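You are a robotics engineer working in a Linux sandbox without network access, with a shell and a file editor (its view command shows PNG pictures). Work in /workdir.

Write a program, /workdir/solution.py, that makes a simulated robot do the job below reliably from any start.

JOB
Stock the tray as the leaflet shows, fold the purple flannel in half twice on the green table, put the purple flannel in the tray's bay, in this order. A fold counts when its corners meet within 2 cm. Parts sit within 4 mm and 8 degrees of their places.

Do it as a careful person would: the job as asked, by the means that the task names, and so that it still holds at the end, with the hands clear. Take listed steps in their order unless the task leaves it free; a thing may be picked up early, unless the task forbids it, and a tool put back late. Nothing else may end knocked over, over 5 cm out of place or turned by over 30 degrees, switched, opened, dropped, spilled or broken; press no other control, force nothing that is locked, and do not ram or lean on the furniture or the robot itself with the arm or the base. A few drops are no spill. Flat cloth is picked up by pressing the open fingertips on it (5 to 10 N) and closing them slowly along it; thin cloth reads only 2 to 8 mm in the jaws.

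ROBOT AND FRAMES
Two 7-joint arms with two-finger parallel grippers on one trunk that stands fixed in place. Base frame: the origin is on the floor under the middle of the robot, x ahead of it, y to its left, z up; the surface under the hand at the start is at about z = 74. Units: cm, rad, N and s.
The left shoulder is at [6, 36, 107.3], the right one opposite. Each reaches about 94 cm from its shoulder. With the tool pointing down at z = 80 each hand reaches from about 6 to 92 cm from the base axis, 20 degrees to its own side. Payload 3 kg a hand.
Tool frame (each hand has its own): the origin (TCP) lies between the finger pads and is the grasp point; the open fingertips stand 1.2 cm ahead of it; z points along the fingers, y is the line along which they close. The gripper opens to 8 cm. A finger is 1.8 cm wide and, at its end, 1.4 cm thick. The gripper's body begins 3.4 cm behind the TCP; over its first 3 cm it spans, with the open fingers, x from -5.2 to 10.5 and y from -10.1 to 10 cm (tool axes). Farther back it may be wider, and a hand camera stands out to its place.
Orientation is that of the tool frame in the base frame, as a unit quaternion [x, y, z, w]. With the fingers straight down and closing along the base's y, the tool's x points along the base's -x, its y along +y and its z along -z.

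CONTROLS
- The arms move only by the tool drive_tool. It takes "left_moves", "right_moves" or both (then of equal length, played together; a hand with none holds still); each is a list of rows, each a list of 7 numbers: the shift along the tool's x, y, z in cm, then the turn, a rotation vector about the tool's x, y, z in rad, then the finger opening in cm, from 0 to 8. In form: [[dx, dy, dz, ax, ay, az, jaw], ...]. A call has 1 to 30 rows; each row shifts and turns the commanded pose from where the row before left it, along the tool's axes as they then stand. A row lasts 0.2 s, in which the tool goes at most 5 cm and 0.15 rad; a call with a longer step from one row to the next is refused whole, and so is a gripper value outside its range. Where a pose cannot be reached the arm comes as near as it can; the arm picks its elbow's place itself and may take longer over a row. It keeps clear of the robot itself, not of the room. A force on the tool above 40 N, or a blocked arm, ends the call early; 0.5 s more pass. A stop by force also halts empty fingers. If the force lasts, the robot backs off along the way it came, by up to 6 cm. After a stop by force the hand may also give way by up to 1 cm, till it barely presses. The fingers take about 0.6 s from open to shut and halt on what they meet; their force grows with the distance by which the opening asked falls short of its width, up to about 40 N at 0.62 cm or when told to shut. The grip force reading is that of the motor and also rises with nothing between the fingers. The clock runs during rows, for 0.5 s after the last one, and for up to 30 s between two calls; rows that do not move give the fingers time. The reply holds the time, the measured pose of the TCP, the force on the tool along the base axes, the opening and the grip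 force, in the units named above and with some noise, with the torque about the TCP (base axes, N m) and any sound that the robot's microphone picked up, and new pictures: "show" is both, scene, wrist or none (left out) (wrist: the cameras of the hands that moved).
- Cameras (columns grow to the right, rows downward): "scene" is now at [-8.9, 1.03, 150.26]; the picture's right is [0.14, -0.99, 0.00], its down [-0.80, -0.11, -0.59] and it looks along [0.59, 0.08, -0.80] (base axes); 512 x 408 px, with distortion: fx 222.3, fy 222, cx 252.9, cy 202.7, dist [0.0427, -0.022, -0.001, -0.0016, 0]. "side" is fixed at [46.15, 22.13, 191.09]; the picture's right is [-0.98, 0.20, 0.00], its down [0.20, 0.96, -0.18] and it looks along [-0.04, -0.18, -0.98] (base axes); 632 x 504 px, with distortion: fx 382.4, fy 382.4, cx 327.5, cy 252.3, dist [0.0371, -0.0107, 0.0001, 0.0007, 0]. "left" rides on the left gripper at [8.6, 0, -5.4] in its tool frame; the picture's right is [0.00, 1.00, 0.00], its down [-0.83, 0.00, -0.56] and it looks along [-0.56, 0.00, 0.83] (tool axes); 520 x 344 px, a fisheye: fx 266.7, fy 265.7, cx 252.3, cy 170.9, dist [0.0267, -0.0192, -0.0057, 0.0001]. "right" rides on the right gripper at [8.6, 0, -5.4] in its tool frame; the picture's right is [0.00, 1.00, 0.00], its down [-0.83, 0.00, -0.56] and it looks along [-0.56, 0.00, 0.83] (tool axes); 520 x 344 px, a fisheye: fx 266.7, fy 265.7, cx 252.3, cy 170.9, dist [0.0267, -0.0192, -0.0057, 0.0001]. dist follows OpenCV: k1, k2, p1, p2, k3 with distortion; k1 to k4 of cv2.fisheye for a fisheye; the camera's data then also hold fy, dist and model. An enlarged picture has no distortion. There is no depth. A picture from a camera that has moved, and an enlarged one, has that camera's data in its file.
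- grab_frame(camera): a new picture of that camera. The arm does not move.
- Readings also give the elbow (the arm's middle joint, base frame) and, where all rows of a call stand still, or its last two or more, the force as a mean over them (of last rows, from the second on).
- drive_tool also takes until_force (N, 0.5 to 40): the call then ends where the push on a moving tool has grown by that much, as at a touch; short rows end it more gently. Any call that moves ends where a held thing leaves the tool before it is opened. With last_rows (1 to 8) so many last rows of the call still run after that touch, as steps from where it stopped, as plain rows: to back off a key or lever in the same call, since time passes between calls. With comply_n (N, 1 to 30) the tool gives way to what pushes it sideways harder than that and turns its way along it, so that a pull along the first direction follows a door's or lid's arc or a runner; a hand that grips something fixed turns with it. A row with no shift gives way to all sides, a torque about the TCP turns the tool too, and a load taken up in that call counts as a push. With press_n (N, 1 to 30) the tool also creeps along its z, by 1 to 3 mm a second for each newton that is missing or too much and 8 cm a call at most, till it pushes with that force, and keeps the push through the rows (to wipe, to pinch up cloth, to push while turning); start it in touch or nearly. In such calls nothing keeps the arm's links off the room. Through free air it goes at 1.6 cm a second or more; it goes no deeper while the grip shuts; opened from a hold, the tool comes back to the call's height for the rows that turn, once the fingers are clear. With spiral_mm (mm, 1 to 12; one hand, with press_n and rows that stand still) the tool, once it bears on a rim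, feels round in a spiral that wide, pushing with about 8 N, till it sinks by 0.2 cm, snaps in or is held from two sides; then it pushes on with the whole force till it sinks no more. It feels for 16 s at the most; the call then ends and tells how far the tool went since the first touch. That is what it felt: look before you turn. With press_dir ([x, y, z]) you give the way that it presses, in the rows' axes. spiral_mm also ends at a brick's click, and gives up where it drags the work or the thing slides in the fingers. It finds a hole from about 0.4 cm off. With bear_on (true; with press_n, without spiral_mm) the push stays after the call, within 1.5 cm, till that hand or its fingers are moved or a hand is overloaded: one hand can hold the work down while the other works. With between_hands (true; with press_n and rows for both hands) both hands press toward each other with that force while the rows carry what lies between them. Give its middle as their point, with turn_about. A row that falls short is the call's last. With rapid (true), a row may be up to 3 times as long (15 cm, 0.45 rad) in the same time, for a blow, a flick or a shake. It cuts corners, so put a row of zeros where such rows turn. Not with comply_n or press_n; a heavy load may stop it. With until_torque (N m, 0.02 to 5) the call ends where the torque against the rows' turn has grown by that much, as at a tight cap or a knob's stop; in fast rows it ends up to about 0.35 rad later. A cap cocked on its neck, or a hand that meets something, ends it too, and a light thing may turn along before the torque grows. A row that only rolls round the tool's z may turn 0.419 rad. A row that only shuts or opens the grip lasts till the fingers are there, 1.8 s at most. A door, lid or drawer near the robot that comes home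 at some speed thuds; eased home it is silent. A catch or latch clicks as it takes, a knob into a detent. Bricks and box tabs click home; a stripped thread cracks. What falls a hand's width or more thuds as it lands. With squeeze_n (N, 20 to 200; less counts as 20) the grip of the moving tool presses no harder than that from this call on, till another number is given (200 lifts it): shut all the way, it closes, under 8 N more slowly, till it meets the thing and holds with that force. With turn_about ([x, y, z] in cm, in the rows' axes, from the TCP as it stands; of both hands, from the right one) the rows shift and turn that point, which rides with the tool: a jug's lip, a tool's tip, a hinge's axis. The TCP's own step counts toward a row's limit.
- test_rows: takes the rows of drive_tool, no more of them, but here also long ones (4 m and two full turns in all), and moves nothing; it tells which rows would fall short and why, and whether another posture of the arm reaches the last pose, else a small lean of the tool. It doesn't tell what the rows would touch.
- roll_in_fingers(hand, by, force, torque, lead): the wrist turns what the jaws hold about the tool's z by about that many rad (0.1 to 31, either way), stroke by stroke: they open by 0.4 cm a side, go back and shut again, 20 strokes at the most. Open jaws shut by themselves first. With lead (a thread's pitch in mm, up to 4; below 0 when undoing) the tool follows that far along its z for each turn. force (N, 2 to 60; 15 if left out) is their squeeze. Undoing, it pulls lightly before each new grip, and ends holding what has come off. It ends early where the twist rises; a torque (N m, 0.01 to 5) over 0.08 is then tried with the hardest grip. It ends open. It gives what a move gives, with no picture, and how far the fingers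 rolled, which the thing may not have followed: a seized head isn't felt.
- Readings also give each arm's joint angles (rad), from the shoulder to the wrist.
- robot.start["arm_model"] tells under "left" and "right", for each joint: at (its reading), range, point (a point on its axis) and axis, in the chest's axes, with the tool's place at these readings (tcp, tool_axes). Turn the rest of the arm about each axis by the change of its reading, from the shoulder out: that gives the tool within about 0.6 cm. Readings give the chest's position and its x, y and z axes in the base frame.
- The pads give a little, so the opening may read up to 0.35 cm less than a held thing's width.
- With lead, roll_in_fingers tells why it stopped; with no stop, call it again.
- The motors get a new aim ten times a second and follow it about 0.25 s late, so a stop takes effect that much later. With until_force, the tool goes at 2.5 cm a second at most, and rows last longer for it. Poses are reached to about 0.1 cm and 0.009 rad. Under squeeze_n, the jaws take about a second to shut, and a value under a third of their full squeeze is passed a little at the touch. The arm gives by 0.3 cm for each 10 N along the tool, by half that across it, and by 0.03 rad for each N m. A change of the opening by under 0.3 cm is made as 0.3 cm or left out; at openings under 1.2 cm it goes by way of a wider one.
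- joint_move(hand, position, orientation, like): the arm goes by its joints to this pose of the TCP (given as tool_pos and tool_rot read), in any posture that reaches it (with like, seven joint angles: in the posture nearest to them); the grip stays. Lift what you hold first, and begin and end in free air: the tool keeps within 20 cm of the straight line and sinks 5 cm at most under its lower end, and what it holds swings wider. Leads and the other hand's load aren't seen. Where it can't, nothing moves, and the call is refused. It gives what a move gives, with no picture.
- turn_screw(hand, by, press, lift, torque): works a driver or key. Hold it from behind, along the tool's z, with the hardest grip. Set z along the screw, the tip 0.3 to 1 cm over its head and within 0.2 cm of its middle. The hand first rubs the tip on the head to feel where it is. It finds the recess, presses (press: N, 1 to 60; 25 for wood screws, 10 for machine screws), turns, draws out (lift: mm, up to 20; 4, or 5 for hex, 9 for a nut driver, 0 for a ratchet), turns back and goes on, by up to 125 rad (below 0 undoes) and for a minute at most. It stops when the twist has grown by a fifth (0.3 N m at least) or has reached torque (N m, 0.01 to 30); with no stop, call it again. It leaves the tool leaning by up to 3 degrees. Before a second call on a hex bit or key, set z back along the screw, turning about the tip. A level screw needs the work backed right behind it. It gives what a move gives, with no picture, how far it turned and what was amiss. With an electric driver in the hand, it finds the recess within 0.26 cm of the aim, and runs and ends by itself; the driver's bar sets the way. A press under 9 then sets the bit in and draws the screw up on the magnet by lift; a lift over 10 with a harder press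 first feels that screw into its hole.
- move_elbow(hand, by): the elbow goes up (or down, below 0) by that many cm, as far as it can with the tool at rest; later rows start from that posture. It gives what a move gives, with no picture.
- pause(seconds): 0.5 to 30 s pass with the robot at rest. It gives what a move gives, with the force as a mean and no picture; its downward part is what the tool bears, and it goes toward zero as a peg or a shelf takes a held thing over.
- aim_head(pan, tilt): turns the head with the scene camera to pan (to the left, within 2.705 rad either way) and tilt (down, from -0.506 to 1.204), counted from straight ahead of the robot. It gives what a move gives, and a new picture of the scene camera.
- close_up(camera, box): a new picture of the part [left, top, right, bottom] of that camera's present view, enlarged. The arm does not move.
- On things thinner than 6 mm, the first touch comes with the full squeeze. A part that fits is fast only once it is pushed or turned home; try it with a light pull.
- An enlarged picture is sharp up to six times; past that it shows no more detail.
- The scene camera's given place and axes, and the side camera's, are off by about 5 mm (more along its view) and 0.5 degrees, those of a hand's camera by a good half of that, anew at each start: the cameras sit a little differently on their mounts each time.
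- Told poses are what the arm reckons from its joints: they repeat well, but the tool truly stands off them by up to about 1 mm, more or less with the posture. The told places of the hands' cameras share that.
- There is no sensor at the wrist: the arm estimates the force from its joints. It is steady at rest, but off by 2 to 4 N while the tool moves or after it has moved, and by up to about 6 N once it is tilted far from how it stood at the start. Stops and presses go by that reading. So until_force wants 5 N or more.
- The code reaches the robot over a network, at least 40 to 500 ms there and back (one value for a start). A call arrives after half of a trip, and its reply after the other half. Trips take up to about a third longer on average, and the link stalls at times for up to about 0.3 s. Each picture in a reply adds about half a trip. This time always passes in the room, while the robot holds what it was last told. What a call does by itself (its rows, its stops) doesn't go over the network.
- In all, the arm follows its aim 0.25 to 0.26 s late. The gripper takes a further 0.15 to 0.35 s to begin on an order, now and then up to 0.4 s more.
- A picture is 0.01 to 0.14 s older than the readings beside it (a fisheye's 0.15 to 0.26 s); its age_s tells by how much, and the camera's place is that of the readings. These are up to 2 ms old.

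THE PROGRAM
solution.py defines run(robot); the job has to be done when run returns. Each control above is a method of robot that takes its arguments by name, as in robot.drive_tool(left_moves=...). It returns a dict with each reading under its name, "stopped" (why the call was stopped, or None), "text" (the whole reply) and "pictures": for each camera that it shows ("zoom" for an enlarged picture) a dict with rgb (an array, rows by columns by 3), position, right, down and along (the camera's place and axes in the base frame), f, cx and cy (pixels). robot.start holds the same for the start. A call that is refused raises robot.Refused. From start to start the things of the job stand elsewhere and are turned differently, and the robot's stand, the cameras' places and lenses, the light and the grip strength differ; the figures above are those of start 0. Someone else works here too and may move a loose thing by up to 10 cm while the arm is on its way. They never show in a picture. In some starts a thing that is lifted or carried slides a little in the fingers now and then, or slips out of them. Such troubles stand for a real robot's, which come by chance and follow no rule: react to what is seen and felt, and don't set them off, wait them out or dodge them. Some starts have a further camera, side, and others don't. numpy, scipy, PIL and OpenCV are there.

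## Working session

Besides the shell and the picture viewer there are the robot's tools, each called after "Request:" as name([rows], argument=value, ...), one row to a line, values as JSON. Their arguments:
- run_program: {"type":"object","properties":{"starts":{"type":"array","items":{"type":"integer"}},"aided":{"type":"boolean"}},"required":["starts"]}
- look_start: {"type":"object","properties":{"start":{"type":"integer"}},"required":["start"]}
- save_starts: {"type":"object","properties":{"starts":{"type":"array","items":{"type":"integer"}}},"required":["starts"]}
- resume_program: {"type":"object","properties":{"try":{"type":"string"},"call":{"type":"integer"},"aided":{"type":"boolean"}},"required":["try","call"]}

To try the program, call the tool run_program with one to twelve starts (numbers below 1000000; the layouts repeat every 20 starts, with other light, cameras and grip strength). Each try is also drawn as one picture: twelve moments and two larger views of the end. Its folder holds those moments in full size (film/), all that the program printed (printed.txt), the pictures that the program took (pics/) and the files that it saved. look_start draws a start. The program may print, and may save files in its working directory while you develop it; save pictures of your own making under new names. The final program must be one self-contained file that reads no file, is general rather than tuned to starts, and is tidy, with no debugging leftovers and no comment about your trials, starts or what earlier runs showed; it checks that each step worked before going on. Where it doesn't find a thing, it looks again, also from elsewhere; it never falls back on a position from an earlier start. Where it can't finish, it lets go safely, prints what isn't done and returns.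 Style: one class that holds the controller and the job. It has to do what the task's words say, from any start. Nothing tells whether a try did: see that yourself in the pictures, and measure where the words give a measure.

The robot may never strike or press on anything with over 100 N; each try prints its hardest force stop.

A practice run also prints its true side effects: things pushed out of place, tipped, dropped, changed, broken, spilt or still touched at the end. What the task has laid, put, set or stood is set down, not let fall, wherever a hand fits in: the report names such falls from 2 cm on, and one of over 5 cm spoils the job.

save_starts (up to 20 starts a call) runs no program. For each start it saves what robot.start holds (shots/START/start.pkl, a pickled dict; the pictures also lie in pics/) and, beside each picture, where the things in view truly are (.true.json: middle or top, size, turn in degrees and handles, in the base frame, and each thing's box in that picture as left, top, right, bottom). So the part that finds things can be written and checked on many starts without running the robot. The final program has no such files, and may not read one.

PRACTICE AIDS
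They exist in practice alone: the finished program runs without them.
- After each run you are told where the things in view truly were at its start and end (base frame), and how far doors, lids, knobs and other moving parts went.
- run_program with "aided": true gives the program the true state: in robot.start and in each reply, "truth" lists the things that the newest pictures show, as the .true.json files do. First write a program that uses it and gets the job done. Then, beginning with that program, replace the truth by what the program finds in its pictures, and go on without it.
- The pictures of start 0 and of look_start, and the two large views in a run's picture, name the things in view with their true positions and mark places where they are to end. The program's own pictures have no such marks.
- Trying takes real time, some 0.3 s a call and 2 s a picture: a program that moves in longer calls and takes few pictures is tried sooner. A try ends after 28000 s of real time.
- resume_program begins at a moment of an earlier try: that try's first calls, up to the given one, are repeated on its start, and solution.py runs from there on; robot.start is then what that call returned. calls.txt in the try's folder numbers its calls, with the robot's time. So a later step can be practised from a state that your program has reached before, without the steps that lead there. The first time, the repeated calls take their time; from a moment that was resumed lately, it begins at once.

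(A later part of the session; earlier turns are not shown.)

```bash
cd /workdir; ls; wc -l src/*.py; cat src/d_cloth.py
```

```text
base.py
build.py
cam.py
cv.py
dv.py
e1.py
e10.py
e11.py
e12.py
e13.py
e14.py
e15.py
e16.py
e17.py
e18.py
e2.py
e3.py
e4.py
e5.py
e6.py
e7.py
e8.py
e9.py
ed.py
fitlib.py
g1.py
g2.py
g3.py
g4.py
g5.py
ga.py
gb.py
gc.py
gd.py
ge.py
ge2.py
gf.py
gg.py
gh.py
gi.py
gj.py
gk.py
gl.py
gs.py
gv.py
ik.py
lab.pkl
lab_bands.pkl
lab_cases.pkl
m.py
m_car.py
m_cloth.py
m_cre.py
m_exp.py
m_lay.py
m_sq.py
m_str.py
m_top.py
m_var.py
m_wal.py
mk.py
mont.py
p1.py
p10.py
p11.py
p2.py
p3.py
p4.py
p5.py
p6.py
p7.py
p8.py
p9.py
pics
pk.pkl
pkf.pkl
runs
shots
solution.py
src
src_bak1
src_bak2
src_bak3
src_bak4
src_bak5
src_bak6
src_bak7
src_bak8
src_bak9
start0
summ.py
t1.py
t10.py
t11.py
t12.py
t13.py
t14.py
t15.py
t16.py
t17.py
t18.py
t19.py
t2.py
t20.py
t21.py
t22.py
t23.py
t24.py
t25.py
t26.py
t27.py
t28.py
t29.py
t3.py
t30.py
t31.py
t32.py
t33.py
t34.py
t35.py
t36.py
t37.py
t38.py
t39.py
t4.py
t40.py
t41.py
t42.py
t43.py
t44.py
t45.py
t46.py
t47.py
t48.py
t49.py
t5.py
t50.py
t51.py
t6.py
t7.py
t8.py
t9.py
tt.py
v
   123 src/a2_cloth.py
   587 src/a_vision.py
   109 src/b_plan.py
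   765 src/c_job.py
   418 src/d_cloth.py
    35 src/e_main.py
    57 src/z_debug.py
  2094 total

    # ------------------------------------------------------------ handling the flannel

    def see_flannel(self, hand):
        """The flannel's whole outline, seen from above by the hand; the head looks for it when it is lost."""
        for attempt in range(6):
            if self.flannel is None:
                self.survey()
                outline = flannel_outline(self.scene)
                self.flannel = self.tray[:2, 3] + (0, -55) if outline is None else outline.middle
            view = self.look_down(hand, at(self.flannel, TABLE), 44 if self.folds else 53, above=5)
            outline = flannel_outline(view)
            cloth(self, view, 'see')  #DBG
            self.flannel = None if outline is None else outline.middle
            if outline is not None and outline.seen.mean() > 0.97 - 0.06 * attempt:
                self.raise_elbow(hand)
                return outline
        raise LookupError('the flannel was not found')

    def holds_flannel(self, *hands):
        return all(self.gap(hand) > 0.12 for hand in hands)

    def stand_by(self):
        """Brings the left hand beside the tray, out of the right one's way, its arm stretched and its elbow up."""
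        if apart(self.tool('left'), WAITING)[0] > 2:
            self.travel('left', WAITING, 8)
        self.raise_elbow('left')

    def hover_over(self, hand, tip, inward, yaw, layers):
        """Brings the open hand over the place of a pinch; returns its view and the outline in it."""
        there = self.travel(hand, raised(pinch_pose(tip, inward, yaw, layers), 9), PINCHES[layers][1])
        view = self.look(hand)
        cloth(self, view, 'hover', centre=tip); log('    joints', hand, self.reading[hand + '_joint angles'])  #DBG
        return view, flannel_outline(view, TABLE + 0.3 * layers ** 0.5) if there else None

    def aim_at_corner(self, hand, corner, yaw):
        """A pinch of the corner as the hand sees it from close by, or None if it isn't there."""
        view, outline = self.hover_over(hand, corner.tip, corner.inward, yaw, 1)
        if outline is None:
            return None
        for near in sorted(outline_corners(outline), key=lambda near: near.flaw):
            if norm(near.tip - corner.tip) < 3 and near.inward @ corner.inward > 0.8:
                return SimpleNamespace(tip=near.tip, inward=near.inward, yaw=yaw, view=view)
        offsets = outline.points - corner.tip
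        offset = offsets[(offsets @ corner.inward + 99 * (~outline.seen | (norm(offsets, axis=1) > 6))).argmin()]
        if norm(offset) < 3.5 and abs(offset @ corner.inward) < 1.5:
            return SimpleNamespace(tip=corner.tip + offset, inward=corner.inward, yaw=yaw, view=view)
        return None

    def room_to_pinch(self, X, opening):
        """Whether nothing but the flannel lies under the hand or between its fingers."""
        obstacles = self.obstacles()
        obstacles = np.vstack([at(obstacles, TABLE + 1)[obstacles[:, 2] < TABLE + 3], obstacles])
        return all(box_distance(box, obstacles).min() > 0.3 for gap in (opening, 1) for box in hand_boxes(X, gap))

    def pinch(self, aims, layers, skim=0.0):
        """Presses the fingers on the flannel's rim and shuts them slowly, the inner one staying where it is.

        With skim they stay that much higher, so as to take only the uppermost layer.
        """
        opening = PINCHES[layers][1]
        poses = {hand: raised(pinch_pose(aim.tip, aim.inward, aim.yaw, layers), skim + FLOOR * self.over_tray(aim.tip))
                 for hand, aim in aims.items()}
        if not (all(self.room_to_pinch(X, opening) for X in poses.values())
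                and self.drive({hand: [(raised(X, 2), opening)] for hand, X in poses.items()}, step=3, rest=2)):
            return False
        if any(flannel_moved(aim.view, self.look(hand), aim.tip) for hand, aim in aims.items()):
            return False
        self.drive({hand: [(X, opening)] for hand, X in poses.items()}, step=0.7)
        log('    press', *[self.reading[hand + '_ft_force'][2] for hand in aims], *['z%.2f' % (self.tool(hand)[2, 3] - TABLE) for hand in aims])  #DBG
        poses = {hand: self.tool(hand) if self.reading[hand + '_ft_force'][2] > 12 else X for hand, X in poses.items()}
        self.drive({hand: [(closing_pose(X, aims[hand].inward, layers, part), opening * (1 - part))
                           for part in np.linspace(0, 1, 9)[1:]] for hand, X in poses.items()}, rest=3)
        log('    pinch', layers, *[self.gap(hand) for hand in aims], *[self.reading[hand + '_ft_force'][2] for hand in aims], *['z%.2f' % (self.tool(hand)[2, 3] - TABLE) for hand in aims])  #DBG
        if self.holds_flannel(*aims):
            return True
        self.release({hand: aim.inward for hand, aim in aims.items()}, opening)
        return False

    def release(self, inwards, opening, still=1.0, rise=0.0):
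        """Cracks the jaws, opens them slowly with the inner finger about still so that the rim unrolls, and lifts."""
        crack = max(self.gap(hand) for hand in inwards) + 0.9
        self.drive({hand: [(self.tool(hand), crack)] * 3 for hand in inwards})
        paths = {}
        for hand, inward in inwards.items():
            steps = [(pose(at(-inward * still * (opening - crack) / 2, rise) * part) @ self.tool(hand),
                      crack + (opening - crack) * part) for part in np.minimum(np.arange(1, 9) / 6, 1)]
            paths[hand] = steps + [(raised(steps[-1][0], 9), opening)]
        self.drive(paths, step=3)

    def drag_target(self, tip, inward):
        """A free place far out from a point of the rim, to which the right hand can draw it, and its worth."""
        lane = max(self.front + 21, 55)
        places = grid(lane + span(6, 3), np.arange(self.right + 8, self.tray_side() - 9)).reshape(-1, 2)
        worth = np.minimum(norm(places - tip, axis=1), 48) * (1.2 - unit(places - tip) @ inward)
        worth -= 100 * (norm(places - SHOULDERS['right'][:2], axis=1) > 76) + 0.8 * abs(places[:, 0] - lane)
        return places[worth.argmax()], worth.max()

    def tray_side(self):
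        """The y of the tray's right side."""
        return apply(self.tray, TRAY_SKIN)[:, 1].min()

    def over_tray(self, xy):
        return bool((abs(apply(inv(self.tray), at(xy, 0))[:2]) < (11, 18)).all())

    def drag_path(self, corner, target):
        """The way of a dragged corner, which starts outward, and the turn of the flannel that trails behind it."""
        bend = np.clip(corner.tip - 9 * corner.inward, (self.front + 9, self.right + 6), (np.inf, self.tray_side() - 9))
        start, tail = corner.tip + 3 * corner.inward, corner.tip + 22 * corner.inward
        path = [(1 - t) ** 2 * start + 2 * t * (1 - t) * bend + t ** 2 * target for t in np.linspace(0, 1, 13)]
        for point in path:
            tail = point + 19 * unit(tail - point)
        return path, wrap(heading(tail - target) - heading(corner.inward))

    def drag(self, corner, target, lift=False, skim=0.0):
        """Draws a corner along the table, which rolls out what is folded under. A lift lets layers fall apart."""
        path, shoulder = self.drag_path(corner, target)[0], SHOULDERS['right'][:2]
        turn = wrap(heading(path[-2] - target) - heading(corner.inward))
        swing = turn - heading(target - shoulder) + heading(corner.tip - shoulder)
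        yaw = heading(corner.tip - shoulder) + MID_ROLL['right'] - np.clip(swing, -90, 90) / 2
        aim = self.aim_at_corner('right', corner, yaw)
        self.dragged = corner
        if aim is None or not self.pinch({'right': aim}, 1, skim):
            return
        start, turn = self.tool('right'), turn - swing + np.clip(swing, -90, 90)
        poses = [within_reach('right', at(point, TABLE + (3 if i < 12 else 2.4)),
                              yaw_and_lean(start)[0] + turn * min(i / 8, 1))
                 for i, point in enumerate([start[:2, 3]] + path[1:])]
        if lift or corner.tip[1] > self.tray_side():
            poses[:9] = map(raised, poses[:1] * 2 + poses[2:9], (8, 36, 33, 28, 23, 18, 13, 8, 4))
        log('  drag', corner.tip, 'flaw %.1f' % corner.flaw, 'to', target, 'turn %.0f' % turn, 'LIFT' * bool(lift), 'SKIM %.1f' % skim if skim else '')  #DBG
        self.move('right', poses, step=2.5)
        inward = self.tool('right')[:2, 1] * np.sign(start[:2, 1] @ aim.inward)
        self.dragged = SimpleNamespace(tip=self.tool('right')[:2, 3] - 3.5 * inward, inward=inward)
        self.flannel = self.tool('right')[:2, 3] + 15 * unit(path[-2] - target)
        self.release({'right': inward}, 4.5)

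    def can_drag(self, corner):
        X = pinch_pose(corner.tip, corner.inward, 45, 1)
        return self.strain('right', X, 4.5, self.obstacles(), 0.5) < np.inf and self.room_to_pinch(X, 4.5)

    def edge_pinches(self, edge, obstacles):
        """For each hand its end of the edge and its yaw there, or None if the two hands don't get at the ends."""
        ends = dict(zip(('right', 'left'), sorted(edge, key=lambda corner: corner.tip[1])))
        across = heading(ends['right'].tip - ends['left'].tip)
        yaws = {'left': across, 'right': across + 180}
        poses = {hand: pinch_pose(end.tip, end.inward, yaws[hand], 1) for hand, end in ends.items()}
        if side_by_side(poses) and all(end.tip[0] > self.front + 1.5 and self.strain(
                hand, poses[hand], 4.5, obstacles, 0.6) < np.inf for hand, end in ends.items()):
            return {hand: (ends[hand], yaws[hand]) for hand in ends}
        return None

    def take_edge(self, pinches, skim):
        """Pinches both ends of an edge; tells whether both hands hold."""
        aims = {}
        for hand, (corner, yaw) in pinches.items():
            aims[hand] = self.aim_at_corner(hand, corner, yaw)
            if aims[hand] is None:
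                return False
        return self.pinch(aims, 1, skim)

    def bringing_drag(self, outline, edges):
        """The corner and the target of the drag after which both hands most surely get at one of the edges."""
        obstacles, best = self.obstacles(), (0.0, None)
        targets = grid(np.arange(max(self.front + 9, 37), max(self.front + 26, 63), 2.5),
                       self.tray_side() - np.arange(8, 18, 3)).reshape(-1, 2)
        for rank, edge in enumerate(edges):
            for corner, target in itertools.product(filter(self.can_drag, edge), targets):
                turn, merit = self.drag_path(corner, target)[1], -0.5 * (corner is edge[1]) - 0.2 * rank
                for error in (-12, 0, 12):
                    X = standing(target, turn + error, 0) @ standing(-corner.tip - 2.6 * corner.inward, 0, 0)
                    moved = [SimpleNamespace(tip=X[:2, :2] @ end.tip + X[:2, 3], inward=X[:2, :2] @ end.inward)
                             for end in edge]
                    x, y, _ = apply(X, at(outline.points, 0)).T
                    merit += (x.min() > self.front - 6 and y.max() < self.tray_side() - 2
                              and self.edge_pinches(moved, obstacles) is not None)
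                merit -= (abs(turn) / 200 + 3 * (unit(target - corner.tip) @ corner.inward > 0.45)
                          + max(20 - norm(target - corner.tip), 0) / 10)
                best = max(best, (merit, (corner, target)), key=lambda option: option[0])
        log('  bring merit %.1f' % best[0])  #DBG
        return best[1]

    def spread_step(self, outline):
        """Folds the flannel if it lies flat, lays it out by an edge if it lies mostly open, and else drags it."""
        corners = outline_corners(outline)
        edges = flannel_edges(outline, corners) if outline.area > 0.45 * SIDE ** 2 else []
        flat = len(edges) == 4 and outline.area > 0.935 * SIDE ** 2
        self.idle = self.idle + 1 if outline.area < self.area + 45 else 0
        smooth, self.laid, self.area = flat or self.laid and outline.area > 0.7 * SIDE ** 2, False, outline.area
        for edge in sorted(edges, key=lambda edge: smooth and edge[0].inward[0] + edge[1].inward[0] < 0):
            pinches = self.edge_pinches(edge, self.obstacles())
            if pinches and (self.idle % 4 < 3 or self.brought):
                self.brought = False
                doubled = outline.area < 0.58 * SIDE ** 2 and len(edges) > 1
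                return self.take_edge(pinches, 0.85 * doubled) and self.lay_out(smooth)

        def promise(corner):
            again = norm(corner.tip - self.dragged.tip) < 4
            same_way = abs(corner.inward @ self.dragged.inward) * (self.idle > 0 and not flat)
            sides = sum(end is corner for edge in edges for end in edge)
            return (self.drag_target(corner.tip, corner.inward)[1] / 25 - corner.flaw - 3 * again - 4 * same_way
                    + 2.2 * sides + self.random.random() * (1 + self.idle / 2))

        self.stand_by()
        bringing = None if self.brought or self.idle % 4 == 3 else self.bringing_drag(outline, edges)
        self.brought = bringing is not None
        if self.brought:
            return self.drag(*bringing)
        lift = self.idle % 4 > (1 if outline.area < 0.55 * SIDE ** 2 else 2) and outline.area < 0.7 * SIDE ** 2
        skim = self.random.choice((0.85, 0.85 if outline.area > 0.33 * SIDE ** 2 else 1.8))
        skim *= lift and (self.idle % 4 == 2 or outline.area < 0.58 * SIDE ** 2)
        ranked = sorted(corners + outline_flanks(outline), key=promise, reverse=True)
        for corner in filter(self.can_drag, list(self.random.permutation(corners)) * bool(skim) + ranked):
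            return self.drag(corner, self.drag_target(corner.tip, corner.inward)[0], lift, skim)

    def carry_edge(self, stages, **options):
        """Moves both hands through stages (middle, yaw of the fold, span, turn of the jaws toward the diagonals)."""
        paths = {hand: [(within_reach(hand, middle + at(side * width / 2 * bearing(yaw + 90), 0),
                                      yaw - side * (90 + turn)), 0.0) for middle, yaw, width, turn in stages]
                 for hand, side in (('left', 1), ('right', -1))}
        return self.drive(paths, **options) and self.holds_flannel('left', 'right')

    def lay_out(self, fold):
        """Lifts the flannel by the two held corners, lays it flat away from the robot and, if asked, folds it back."""
        near, y = max(self.front + 5, 37), self.tray_side() - 5 - SIDE / 2
        left, right = self.tool('left')[:3, 3], self.tool('right')[:3, 3]
        middle, yaw, width = (left + right) / 2, heading(left - right) - 90, norm(left - right)
        turn = wrap(yaw - 90 - yaw_and_lean(self.tool('left'))[0])
        fold = bool(fold and turn > 0)
        top = at(np.maximum((middle[:2] + self.flannel) / 2, (near + 3, -np.inf)), TABLE + 32)
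        hang = np.array([near - 6.5, y, TABLE + 32])
        rising = [(middle + 6 * UP, yaw, width, turn)]
        rising += [(middle + 6 * UP + (top - middle - 6 * UP) * t, yaw * (1 - t / 2), SPAN, turn * (1 - t))
                   for t in (0.25, 0.5, 0.75, 1)]
        rising += [(top + (hang - top) * t, yaw * (1 - t) / 2, SPAN, 0) for t in (0.5, 1)]
        obstacles = self.obstacles()
        laying = [(np.array([near + x, y, TABLE + z]), 0, SPAN, 0)
                  for x, z in ((-6.5, 29.7), (-0.5, 27), (3.5, 24.5), (13.5, 15),
                               (19, 10), (22, 7.3), (24.5, 5), (27.5, 3.5))
                  if x < 15 or self.strain('left', within_reach('left', (near + x, y + SPAN / 2, TABLE + z), -90),
                                           0, obstacles, 1) < np.inf]
        arc = [(np.array([near + x, y, TABLE + z]), 0, SPAN, turn) for x, z, turn in
               ((24.5, 7, 0), (20, 9, 10), (15, 8.5, 30), (10, 7, 45)) if near + x < laying[-1][0][0]]
        self.flannel = np.array([near + 12, y])
        if not (self.carry_edge(rising, step=2.5, rest=8) and self.carry_edge(laying + arc * fold, step=1.8, rest=2)):
            return self.abandon('left', 'right')
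        tips = fold and self.lying_corners({'left': (near, y + SIDE / 2), 'right': (near, y - SIDE / 2)})
        if not tips:
            log('  LAY FLAT', fold)  #DBG
            self.laid = self.carry_edge(arc[::-1] * fold + [laying[-1][:3] + (-45,)], step=1.8, rest=2) and not fold
            return self.release({'left': bearing(-135), 'right': bearing(135)}, 4.5)
        self.finish_fold(tips)

    def finish_fold(self, tips):
        """Lays the two held corners on the two that lie at tips."""
        for back, height in ((2, 2.2), (0, 0)):
            across = unit(tips['left'] - tips['right'])
            along = across[::-1] * (1, -1)
            end = at((tips['left'] + tips['right']) / 2 + (2.2 + back) * along + 0.9 * across, TABLE + 2.8 + height)
            if not self.carry_edge([(end, heading(along), SPAN + 0.7, 45)], step=1.5, rest=2):
                return self.abandon('left', 'right')
            for hand, side in (('left', 1), ('right', -1)) if back else ():
                view = self.look(hand)
                tip = fit_corner(flannel_outline(view), tips[hand], (along, -side * across), (5, 5))
                log('    servo', hand, None if tip is None else tip - tips[hand]); cloth(self, view, 'servo', centre=tips[hand], marks=[] if tip is None else [tip])  #DBG
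                tips[hand] = tips[hand] if tip is None else tip
        log('    end', end, tips)  #DBG
        self.release({'left': unit(along - across), 'right': unit(along + across)}, 5)
        self.folds, self.fold_yaw, self.flannel = 1, heading(along), end[:2] + 4.5 * along
        self.o = None  #DBG

    def lying_corners(self, expected):
        """The two corners on the table, if they lie flat, a side apart and with no strip folded under."""
        tips = {}
        for hand, place in expected.items():
            view = self.look(hand)
            cloth(self, view, 'lying', centre=np.array(place))  #DBG
            outline = flannel_outline(view)
            corners = [corner for corner in (outline_corners(outline) if outline else [])
                       if corner.flaw < 2.8 and norm(corner.tip - place) < 7 and corner.inward[0] > 0.3]
            if not corners:
                return None
            tips[hand] = min(corners, key=lambda corner: corner.flaw).tip
        short = np.mean([tips[hand][0] - place[0] for hand, place in expected.items()])
        log('    short %.1f' % short)  #DBG
        if abs(norm(tips['left'] - tips['right']) - SIDE) < 1.6 and short < 1.3 + 0.3 * self.doubts:
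            return tips
        self.doubts += 1
        return None

    def abandon(self, *hands):
        """Lays what the hands still hold on the table, drawing it out as it sinks, and lets go."""
        log('  ABANDON', [self.gap(hand) for hand in hands])  #DBG
        holding = [hand for hand in hands if self.holds_flannel(hand)]
        for hand in set(hands) - set(holding):
            self.park(hand)
        if holding:
            middle = np.mean([self.tool(hand)[:3, 3] for hand in holding], axis=0)
            end = np.array([self.front + 22, self.tray_side() - (22 if len(holding) > 1 else 8), TABLE + 3])
            if holding == ['right']:
                end[1] = self.right + 20
            self.drive({hand: [(within_reach(hand, self.tool(hand)[:3, 3] + end - middle,
                                             yaw_and_lean(self.tool(hand))[0]), 0.0)] for hand in holding}, step=2)
            self.release({hand: np.zeros(2) for hand in holding}, 4.5)
        self.folds, self.flannel = 0, None

    def second_fold(self, box):
        """Takes the right end of the folded flannel by its middle and lays it on the left end."""
        along, across = box.axes
        if TRUTH: C = np.array(TRUTH['purple flannel']['own_corners']); o = np.argsort(C[:, 1]); R, L = (sorted(p, key=lambda k: C[k, 2]) for p in (o[:2], o[2:])); self.o = np.array([L[0], L[1], R[1], R[0]])  #DBG
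        first, last = (box.middle - box.size[0] / 2 * along + side * box.size[1] / 2 * across for side in (-1, 1))
        yaw = heading(along)
        view, outline = self.hover_over('right', first + SIDE / 4 * along, across, yaw, 2)
        first = fit_corner(outline, first, (along, across), (12, 6))
        if first is None:
            return
        aim = SimpleNamespace(tip=first + SIDE / 4 * along, inward=across, yaw=yaw, view=view)
        if not self.pinch({'right': aim}, 2):
            return
        start = self.tool('right')[:2, 3]
        end = last + (SIDE / 4 - 0.15) * along - 3.9 * across
        poses = [hand_pose(at(start + (end - start) * (1 - np.cos(np.pi * t)) / 2,
                              TABLE + 2.3 + 1.5 * t + 7 * np.sin(np.pi * t)), yaw, (7 - 26 * t) * across)
                 for t in np.linspace(0, 1, 13)[1:]]
        if self.move('right', poses[:-1], step=2, rest=2):
            view = self.look('right')
            found = fit_corner(flannel_outline(view, TABLE + 0.4), last, (along, -across), (8, 5))
            log('    servo', None if found is None else found - last); cloth(self, view, 'servo2', centre=last, marks=[] if found is None else [found])  #DBG
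            shift = np.zeros(2) if found is None else found - last
            if self.move('right', [pose(at(shift, 0)) @ poses[-1]], step=1.5, rest=2):
                self.folds, self.flannel = 2, box.middle + SIDE / 4 * across
                log('    end', self.tool('right')[:3, 3], 'first', first, 'last', last + shift)  #DBG
        self.release({'right': -across}, 6, rise=1.0)

    def wipe_to(self, box, place):
        """Presses the right hand's open fingertips on the packet and slides and turns it along the table."""
        self.stand_by()
        turn = wrap(heading(place[:, 0]) - heading(box.axes[0]))
        yaw = heading(box.middle - SHOULDERS['right'][:2]) + MID_ROLL['right'] - turn / 2
        X = hand_pose(at(box.middle, TABLE + 3.2), yaw)
        if self.travel('right', raised(X, 5), 6):
            base = self.reading['right_ft_force'][2]  #DBG
            self.move('right', [X], step=1.5, until_force=8)
            self.move('right', [self.tool('right')], rest=6, press_n=6)
            z = min(self.tool('right')[2, 3], TABLE + 3)
            log('  WIPE z%.2f' % (self.tool('right')[2, 3] - TABLE), base, self.reading['right_ft_force'], 'turn %.0f' % turn, place[:2, 3])  #DBG
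            self.move('right', [hand_pose(at(box.middle + (place[:2, 3] - box.middle) * t, z), yaw + turn * t)
                                for t in np.linspace(0, 1, 7)], step=1, rest=2)
            log('    wiped', self.reading['right_ft_force'])  #DBG
            self.fold_yaw, self.flannel = heading(place[:, 0]), place[:2, 3]
        self.move('right', [raised(self.tool('right'), 9)])

    def put_in_bay(self, box):
        """Takes the packet by the middle of its last crease, draws it over the wall and lays it in the bay."""
        along, across = box.axes
        tip = box.middle - box.size[1] / 2 * across
        self.park('right')
        self.sight_tray(self.look_down('left', self.tray[:3, 3], 32))
        view, outline = self.hover_over('left', tip, across, 0, 4)
        offset = outline and side_offset(outline, tip - 6 * along, along, across, 12, 2.2)
        log('    crease', offset)  #DBG
        if offset is None or not self.pinch(
                {'left': SimpleNamespace(tip=tip + offset * across, inward=across, view=view, yaw=0)}, 4):
            return
        start = self.tool('left')
        x, y, _ = apply(inv(self.tray), start[:3, 3])
        rise = np.clip(-10.3 - y, -5, 2)
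        poses = [within_reach('left', apply(self.tray, place), heading(self.tray[:, 0]), -lean * self.tray[:2, 1])
                 for *place, lean in ((x, y + rise / 2, 7, 6), (0, y + rise, 12, 0), (0, -10.3, 12, 0),
                                      (0, -7.7, 8, 0), (0, -5.6, 5, 0))]
        self.layers('shut')  #DBG
        if self.move('left', [raised(start, 1)] + poses, step=1.3, rest=2):
            self.layers('down')  #DBG
            self.fold_yaw, self.flannel = heading(-self.tray[:, 0]), apply(self.tray, at(BAY, 0))[:2]
            return self.release({'left': -self.tray[:2, 1]}, 6.5, still=0.3, rise=1.2)
        self.abandon('left')
        self.folds = 2

    def beyond_bay(self, outline):
        """How far the outline stands out over the bay's walls."""
        return abs(apply(inv(self.tray), at(outline.points, 0))[:, :2] - BAY).max() - 10.2

    def store_step(self, box):
        """Brings the packet beside the bay, with its last crease toward it, and from there into it."""
        beside = self.tray @ standing((0, -35.5), 180, 0)
        far, angle = apart(standing(box.middle, heading(box.axes[0])), beside)
        if far < 1.8 and angle < 8 or self.over_tray(box.middle + 6 * self.tray[:2, 1]):
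            self.carries += 1
            self.put_in_bay(box)
        else:
            self.wipe_to(box, beside)

    def fold_and_store(self):
        """Looks at the flannel and takes the next step that its state calls for, until it lies folded in the bay."""
        self.survey()
        self.spoil = SPOIL[int(self.scene.rgb.sum()) % len(SPOIL)]  #DBG
        self.calibrate_hand('right', (-3, -9, DECK), ((55, 22, 0), (20, 24, 0), (90, 32, 0), (60, 36, -12)))
        for _ in range(ROUNDS):
            hand = 'left' if self.folds == 2 and apart(self.tool('right'), PARKED['right'])[0] < 2 else 'right'
            if hand == 'right':
                self.stand_by()
            outline = self.see_flannel(hand)
            box, beyond = flannel_box(outline, self.fold_yaw), self.beyond_bay(outline)
            log('state', self.folds, 't', self.reading['t'], 'area %.0f' % outline.area, box.size, 'fill %.2f' % box.fill, 'beyond %.1f' % beyond, apply(inv(self.tray), at(box.middle, 0))[:2], '%.0f' % heading(box.axes[0]))  #DBG
            slack = 2.7 if self.carries else 1.1
            if self.folds and (abs(box.size - (SIDE / 2 + 0.4, SIDE / self.folds + 0.9)).max() > slack
                               or 1 - box.fill > 0.065 * slack):
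                self.folds, self.idle, self.carries = 0, 1, 0
            if self.folds and self.folds == self.spoil: log('SPOIL', self.folds); self.folds, self.idle, self.spoil = 0, 1, 0  #DBG
            if self.folds == 0:
                self.spread_step(outline)
            elif self.folds == 1:
                self.second_fold(box)
            elif beyond > min(0.4 + 0.5 * self.carries, 2.5):
                self.store_step(box)
            else:
                return True
        return False
```

```bash
cd /workdir; cat src/m_sq.py 2>/dev/null || cat m_sq.py; echo ------; cat t50.py; echo -----; cat src/e_main.py; echo ----; cat src/z_debug.py; cat build.py
```

```text
    def packet_views(self, box):
        c = self.tray @ pose(apply(inv(self.tray), at(box.middle + (7.5, -7.5), TABLE + FLOOR)))
        for tag, eye in (('out', (-12, -12, 16)), ('mid', (-10, 0, 19)), ('in', (-16, 16, 17))):
            self.move('left', [within_reach('left', apply(c, np.add(eye, (8.6, 0, -5.4))), heading(c[:, 0]))], 0, rest=2)
            result = self.layers(tag, self.look('left'))
        return result

    def stroke(self, box, v, h, inset):
        place = box.middle + (box.size[0] / 2 - inset, inset - box.size[1] / 2) - v / 2
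        X = hand_pose(at(place, TABLE + FLOOR + h + 1.25), -25)
        log('STROKE h%.1f inset%.1f' % (h, inset), v.round(1).tolist())
        self.travel('left', raised(X, 4), 0)
        self.move('left', [X], step=1, rest=2); log('    press', self.reading['left_ft_force'])
        self.move('left', [pose(at(v, 0)) @ X], step=0.5, rest=2); self.move('left', [raised(self.tool('left'), 8)], step=2)

    def do(self):
        self.set_up()
        look = self.look
        def limited(*a):
            if self.reading['t'] > 850: raise LookupError('late')
            return look(*a)
        self.look = limited
        self.stock_tray(); self.check_tray(); self.stock_tray()
        self.park(); self.look('scene'); final(self)
        self.fold_and_store()
        rng = np.random.default_rng(int(self.scene.rgb.sum())); n = 0
        box = flannel_box(flannel_outline(self.look('left')), 0)
        while True:
            G, C = self.packet_views(box)
            V = grid(span(2, .25), span(3.5, .25)).reshape(-1, 2)
            P = C[None, :, :2] + np.array([0, .35, .6, .75])[None, :, None] * V[:, None]
            gaps = norm(P[:, :, None] - P[:, None], axis=-1).max((1, 2)) + .08 * norm(V, axis=1)
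            v = V[gaps.argmin()]
            if G > 1.3 and n < 2 and G - gaps.min() > .15:
                n += 1; v = v + .4 * unit(v)
            else:
                n = 0; log('PERTURB'); v = np.array([rng.choice((0, 0, -1.5, 1.5)), rng.choice((-3, -2, 2, 3))])
            self.stroke(box, v, rng.choice((1.2, 1.6)), rng.choice((3.5, 5.5)))
            outline = self.see_flannel('left'); box = flannel_box(outline, 0)
            log('state 2 t', self.reading['t'], 'area %.0f' % outline.area, box.size, apply(inv(self.tray), at(box.middle, 0))[:2])


def run(robot):
    WelcomeTrayJob(robot).do()
------
exec(open('t46.py').read().split("if __name__=='__main__':\n    S=")[0])
def rims(view,start,along,outward,z):
    """How far outward of start the top layer ends and how far the whole packet, for a strip that runs along."""
    ways=np.arange(0,9,0.05)
    P=at(start+np.arange(0,2.5,0.1)[:,None,None]*along+ways[:,None]*outward,z)
    px=project(view,P)
    L=gaussian_filter1d(sample(view.colour[...,2],px),2,axis=0)
    off=sample(view.colours['flannel'],px)<0.5
    fall=np.pad(L[:,:-6]-L[:,6:],((0,0),(3,3)))
    peak=(fall>TH)&(fall>=maximum_filter1d(fall,7,axis=1))
    whole=len(ways)-1-(~off[:,::-1]).argmax(1)
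    top=np.minimum(np.where(peak.any(1),peak.argmax(1),999),whole)
    return np.median(ways[top]),np.median(ways[whole])
TH=0.13
if __name__=='__main__':
  S=pickle.load(open('pk.pkl','rb'));last=None;E=[]
  for i,s in enumerate(S):
    n=0 if s['run']!=last else n+1;last=s['run']
    v=V(s,'mid');T=s['tray'];z=TABLE+FLOOR+2;o=flannel_outline(v,z);box=flannel_box(o,heading(-T[:,0]));al,ac=box.axes
    c=box.middle-box.size[0]/2*al+box.size[1]/2*ac
    st=c+1.5*al-6*ac
    top,whole=rims(v,st,al,ac,z)
    C=apply(T,s['C'])[:,:2];ty=(C-st)@ac
    st2=c+5*al+(top-6-0.8)*ac
    tx,wx=rims(v,st2,-ac,-al,z);X=(C-st2)@-al
    st3=c+5*al+(whole-6-0.3)*ac
    o1=flannel_outline(v,TABLE+FLOOR+0.6);P=o1.points-st3;m=(P@ac>-0.4)&(P@ac<0.1)&(P@-al>0)
    x1=np.median(P[m]@-al) if m.any() else np.nan
    E.append((n,top-ty[3],whole-ty.max(),tx-X[3],x1-X[0],whole-top,ty.max()-ty[3]))
    if n<3: print(s['run'],n,'short est %.2f true %.2f (L1 %.2f) | top err %.2f env err %.2f | topx err %.2f x1 err %.2f  dx est %.2f true %.2f'%(whole-top,ty.max()-ty[3],ty[0]-ty[3],top-ty[3],whole-ty.max(),tx-X[3],x1-X[0],tx-x1,X[3]-X[0]))
  E=np.array(E);print(len(E),np.nanmedian(E,0),np.nanstd(E,0));d=E[:,5]-E[:,6];print(np.percentile(d,(2,10,50,90,98)))
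-----

    # ------------------------------------------------------------ the whole job

    def clear_hands(self):
        """Lowers whatever a hand still holds until it bears, lets go of it, and parks both arms."""
        for hand in SHOULDERS:
            if self.jaw[hand] == 0 and self.gap(hand) > 0.12:
                self.lower(hand)
                self.grip(hand, min(self.gap(hand) + 2, 8))
                self.move(hand, [raised(self.tool(hand), 10)], step=2.5)
        self.park()

    def do(self):
        stored = False
        try:
            self.set_up()
            self.stock_tray()
            self.check_tray()
            self.stock_tray()
            self.park(); self.look('scene'); final(self)  #DBG
            stored = self.fold_and_store()
            self.park('right')
            self.check_tray()
        except (LookupError, self.robot.Refused) as trouble:
            import traceback; log(traceback.format_exc()[-900:])  #DBG
            print('Stopped:', trouble)
        self.clear_hands()
        cloth(self, self.look('scene'), 'end'); final(self); log('END', stored, len(self.stocked), 't', self.reading['t'])  #DBG
        missing = [f'the {name} bottle' if name in BOTTLES else f'the {name}' for name in SHAPES
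                   if name not in self.stocked] + ['the folded flannel'] * (not stored)
        print('Not in its place: ' + ', '.join(missing) if missing else 'The tray is stocked and holds the folded flannel.')


def run(robot):
    WelcomeTrayJob(robot).do()
----


import pickle, os
np.set_printoptions(precision=2, suppress=True, linewidth=200)
LOG = open('log.txt', 'w'); TRUTH = {}; COUNT = [0]
NM = {'yellow': 'little yellow bottle', 'black': 'little black bottle', 'pink': 'little pink bottle', 'green': 'little green bottle', 'tumbler': 'blue tumbler', 'dish': 'soap dish', 'soap': 'guest soap', 'tray': 'welcome tray', 'cloth': 'purple flannel'}
def log(*a): print(*a, file=LOG, flush=True)
def note(job, reply):
    for t in reply.get('truth', []): TRUTH[t['name']] = t
def err(name, X):
    t = TRUTH.get(NM[name])
    if t is None or X is None: return '' if X is None else 'at %s' % X[:3, 3]
    m = apply(X, (0, 0, 1.4) if name == 'tray' else SHAPES[name].middle)
    a = heading(X[:, 0]) - t['yaw'] + (90 if name in BOTTLES else -90)
    return 'E%s y%.0f t%.0f/%d' % (m - t['centre'], 0 if name == 'tumbler' else wrap(a, 0, 360 if name in BOTTLES else 180), tilt_of(X), t['tilt'])
def dev(A, B):
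    D = A @ inv(B); return '%s%s' % (D[:3, 3], np.degrees(Rotation.from_matrix(D[:3, :3]).as_rotvec()).round(0))
def dump(job, view, name, X, **more):
    COUNT[0] += 1; pic = dict(view.picture); pic['rgb'] = cv2.imencode('.png', view.rgb)[1]
    log('      #%d' % COUNT[0]) if False else None
    pickle.dump(dict(picture=pic, mount=view.mount.copy(), boxes=view.boxes, name=name, X=X, parts=dict(job.parts), tray=job.tray, tool={h: job.tool(h) for h in SHOULDERS}, truth=dict(TRUTH), line=LOG.tell(), **more), open('d%03d.pkl' % COUNT[0], 'wb'))
def final(job):
    tr = TRUTH.get('welcome tray')
    if tr is None: return
    X = standing(tr['centre'], tr['yaw'] + 90)
    for n in SHAPES:
        t = TRUTH[NM[n]]; g = X @ inv(job.tray) @ job.goal(n)
        log('FINAL', n, apply(inv(g), t['centre']) - SHAPES[n].middle, 'yaw', t['yaw'] - tr['yaw'], 'tilt', t['tilt'])
_run = run
def run(robot):
    import traceback
    try: _run(robot)
    except Exception:
        log(traceback.format_exc()[-900:]); print('EXC')
SPOIL = (0,)
def cloth(job, view, tag, **more):
    t = TRUTH.get('purple flannel'); s = ''
    if t:
        C = np.array(t['own_corners']); s = 'open %s own %s' % (t.get('lies_open'), C.tolist())
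        if tag == 'see' and job.folds:
            D = norm(C[:, None, :2] - C[None, :, :2], axis=-1)
            s += ' GAP %.2f' % (D.max() if job.folds == 2 else np.sort(D, axis=1)[:, 1].max())
    log('  ' + tag, s); dump(job, view, 'cloth', None, **more)
def layers(self, tag, view=None):
    if 'truth' not in self.robot.start and view is None: return
    view = view or self.look('left'); s = ''; C = G = None
    if 'purple flannel' in TRUTH:
        C = np.array(TRUTH['purple flannel']['own_corners'])
        if getattr(self, 'o', None) is None:
            k = C[:, 2].argmin(); w = 1 if C[(k + 1) % 4, 2] < C[k - 1, 2] else -1
            self.o = (k + w * np.arange(4)) % 4
        C = apply(inv(self.tray), C[self.o]); G = norm(C[:, None, :2] - C[None, :, :2], axis=-1).max()
        s = 'G%.2f %s %s' % (G, C[0].round(1).tolist(), (C[1:] - C[0]).round(1).tolist())
    log('  @%-6s' % tag, s.replace(', ', ','))
    if tag not in ('shut', 'down'): dump(self, view, 'cloth', None, tag=tag, order=getattr(self, 'o', None))
    return G, C
WelcomeTrayJob.layers = layers
import sys,re,glob
final='final' in sys.argv; main=[a for a in sys.argv[1:] if a.endswith('.py')]
F=['src/a_vision.py','src/a2_cloth.py','src/b_plan.py','src/c_job.py','src/d_cloth.py',main[0] if main else 'src/e_main.py']+([] if final else ['src/z_debug.py'])
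import os
s=''.join(open(f).read() for f in F if os.path.exists(f))
if final: s=''.join(l for l in s.splitlines(True) if '#DBG' not in l)
open('solution.py','w').write(s);compile(s,'solution.py','exec');print(len(s.splitlines()),'lines')
```

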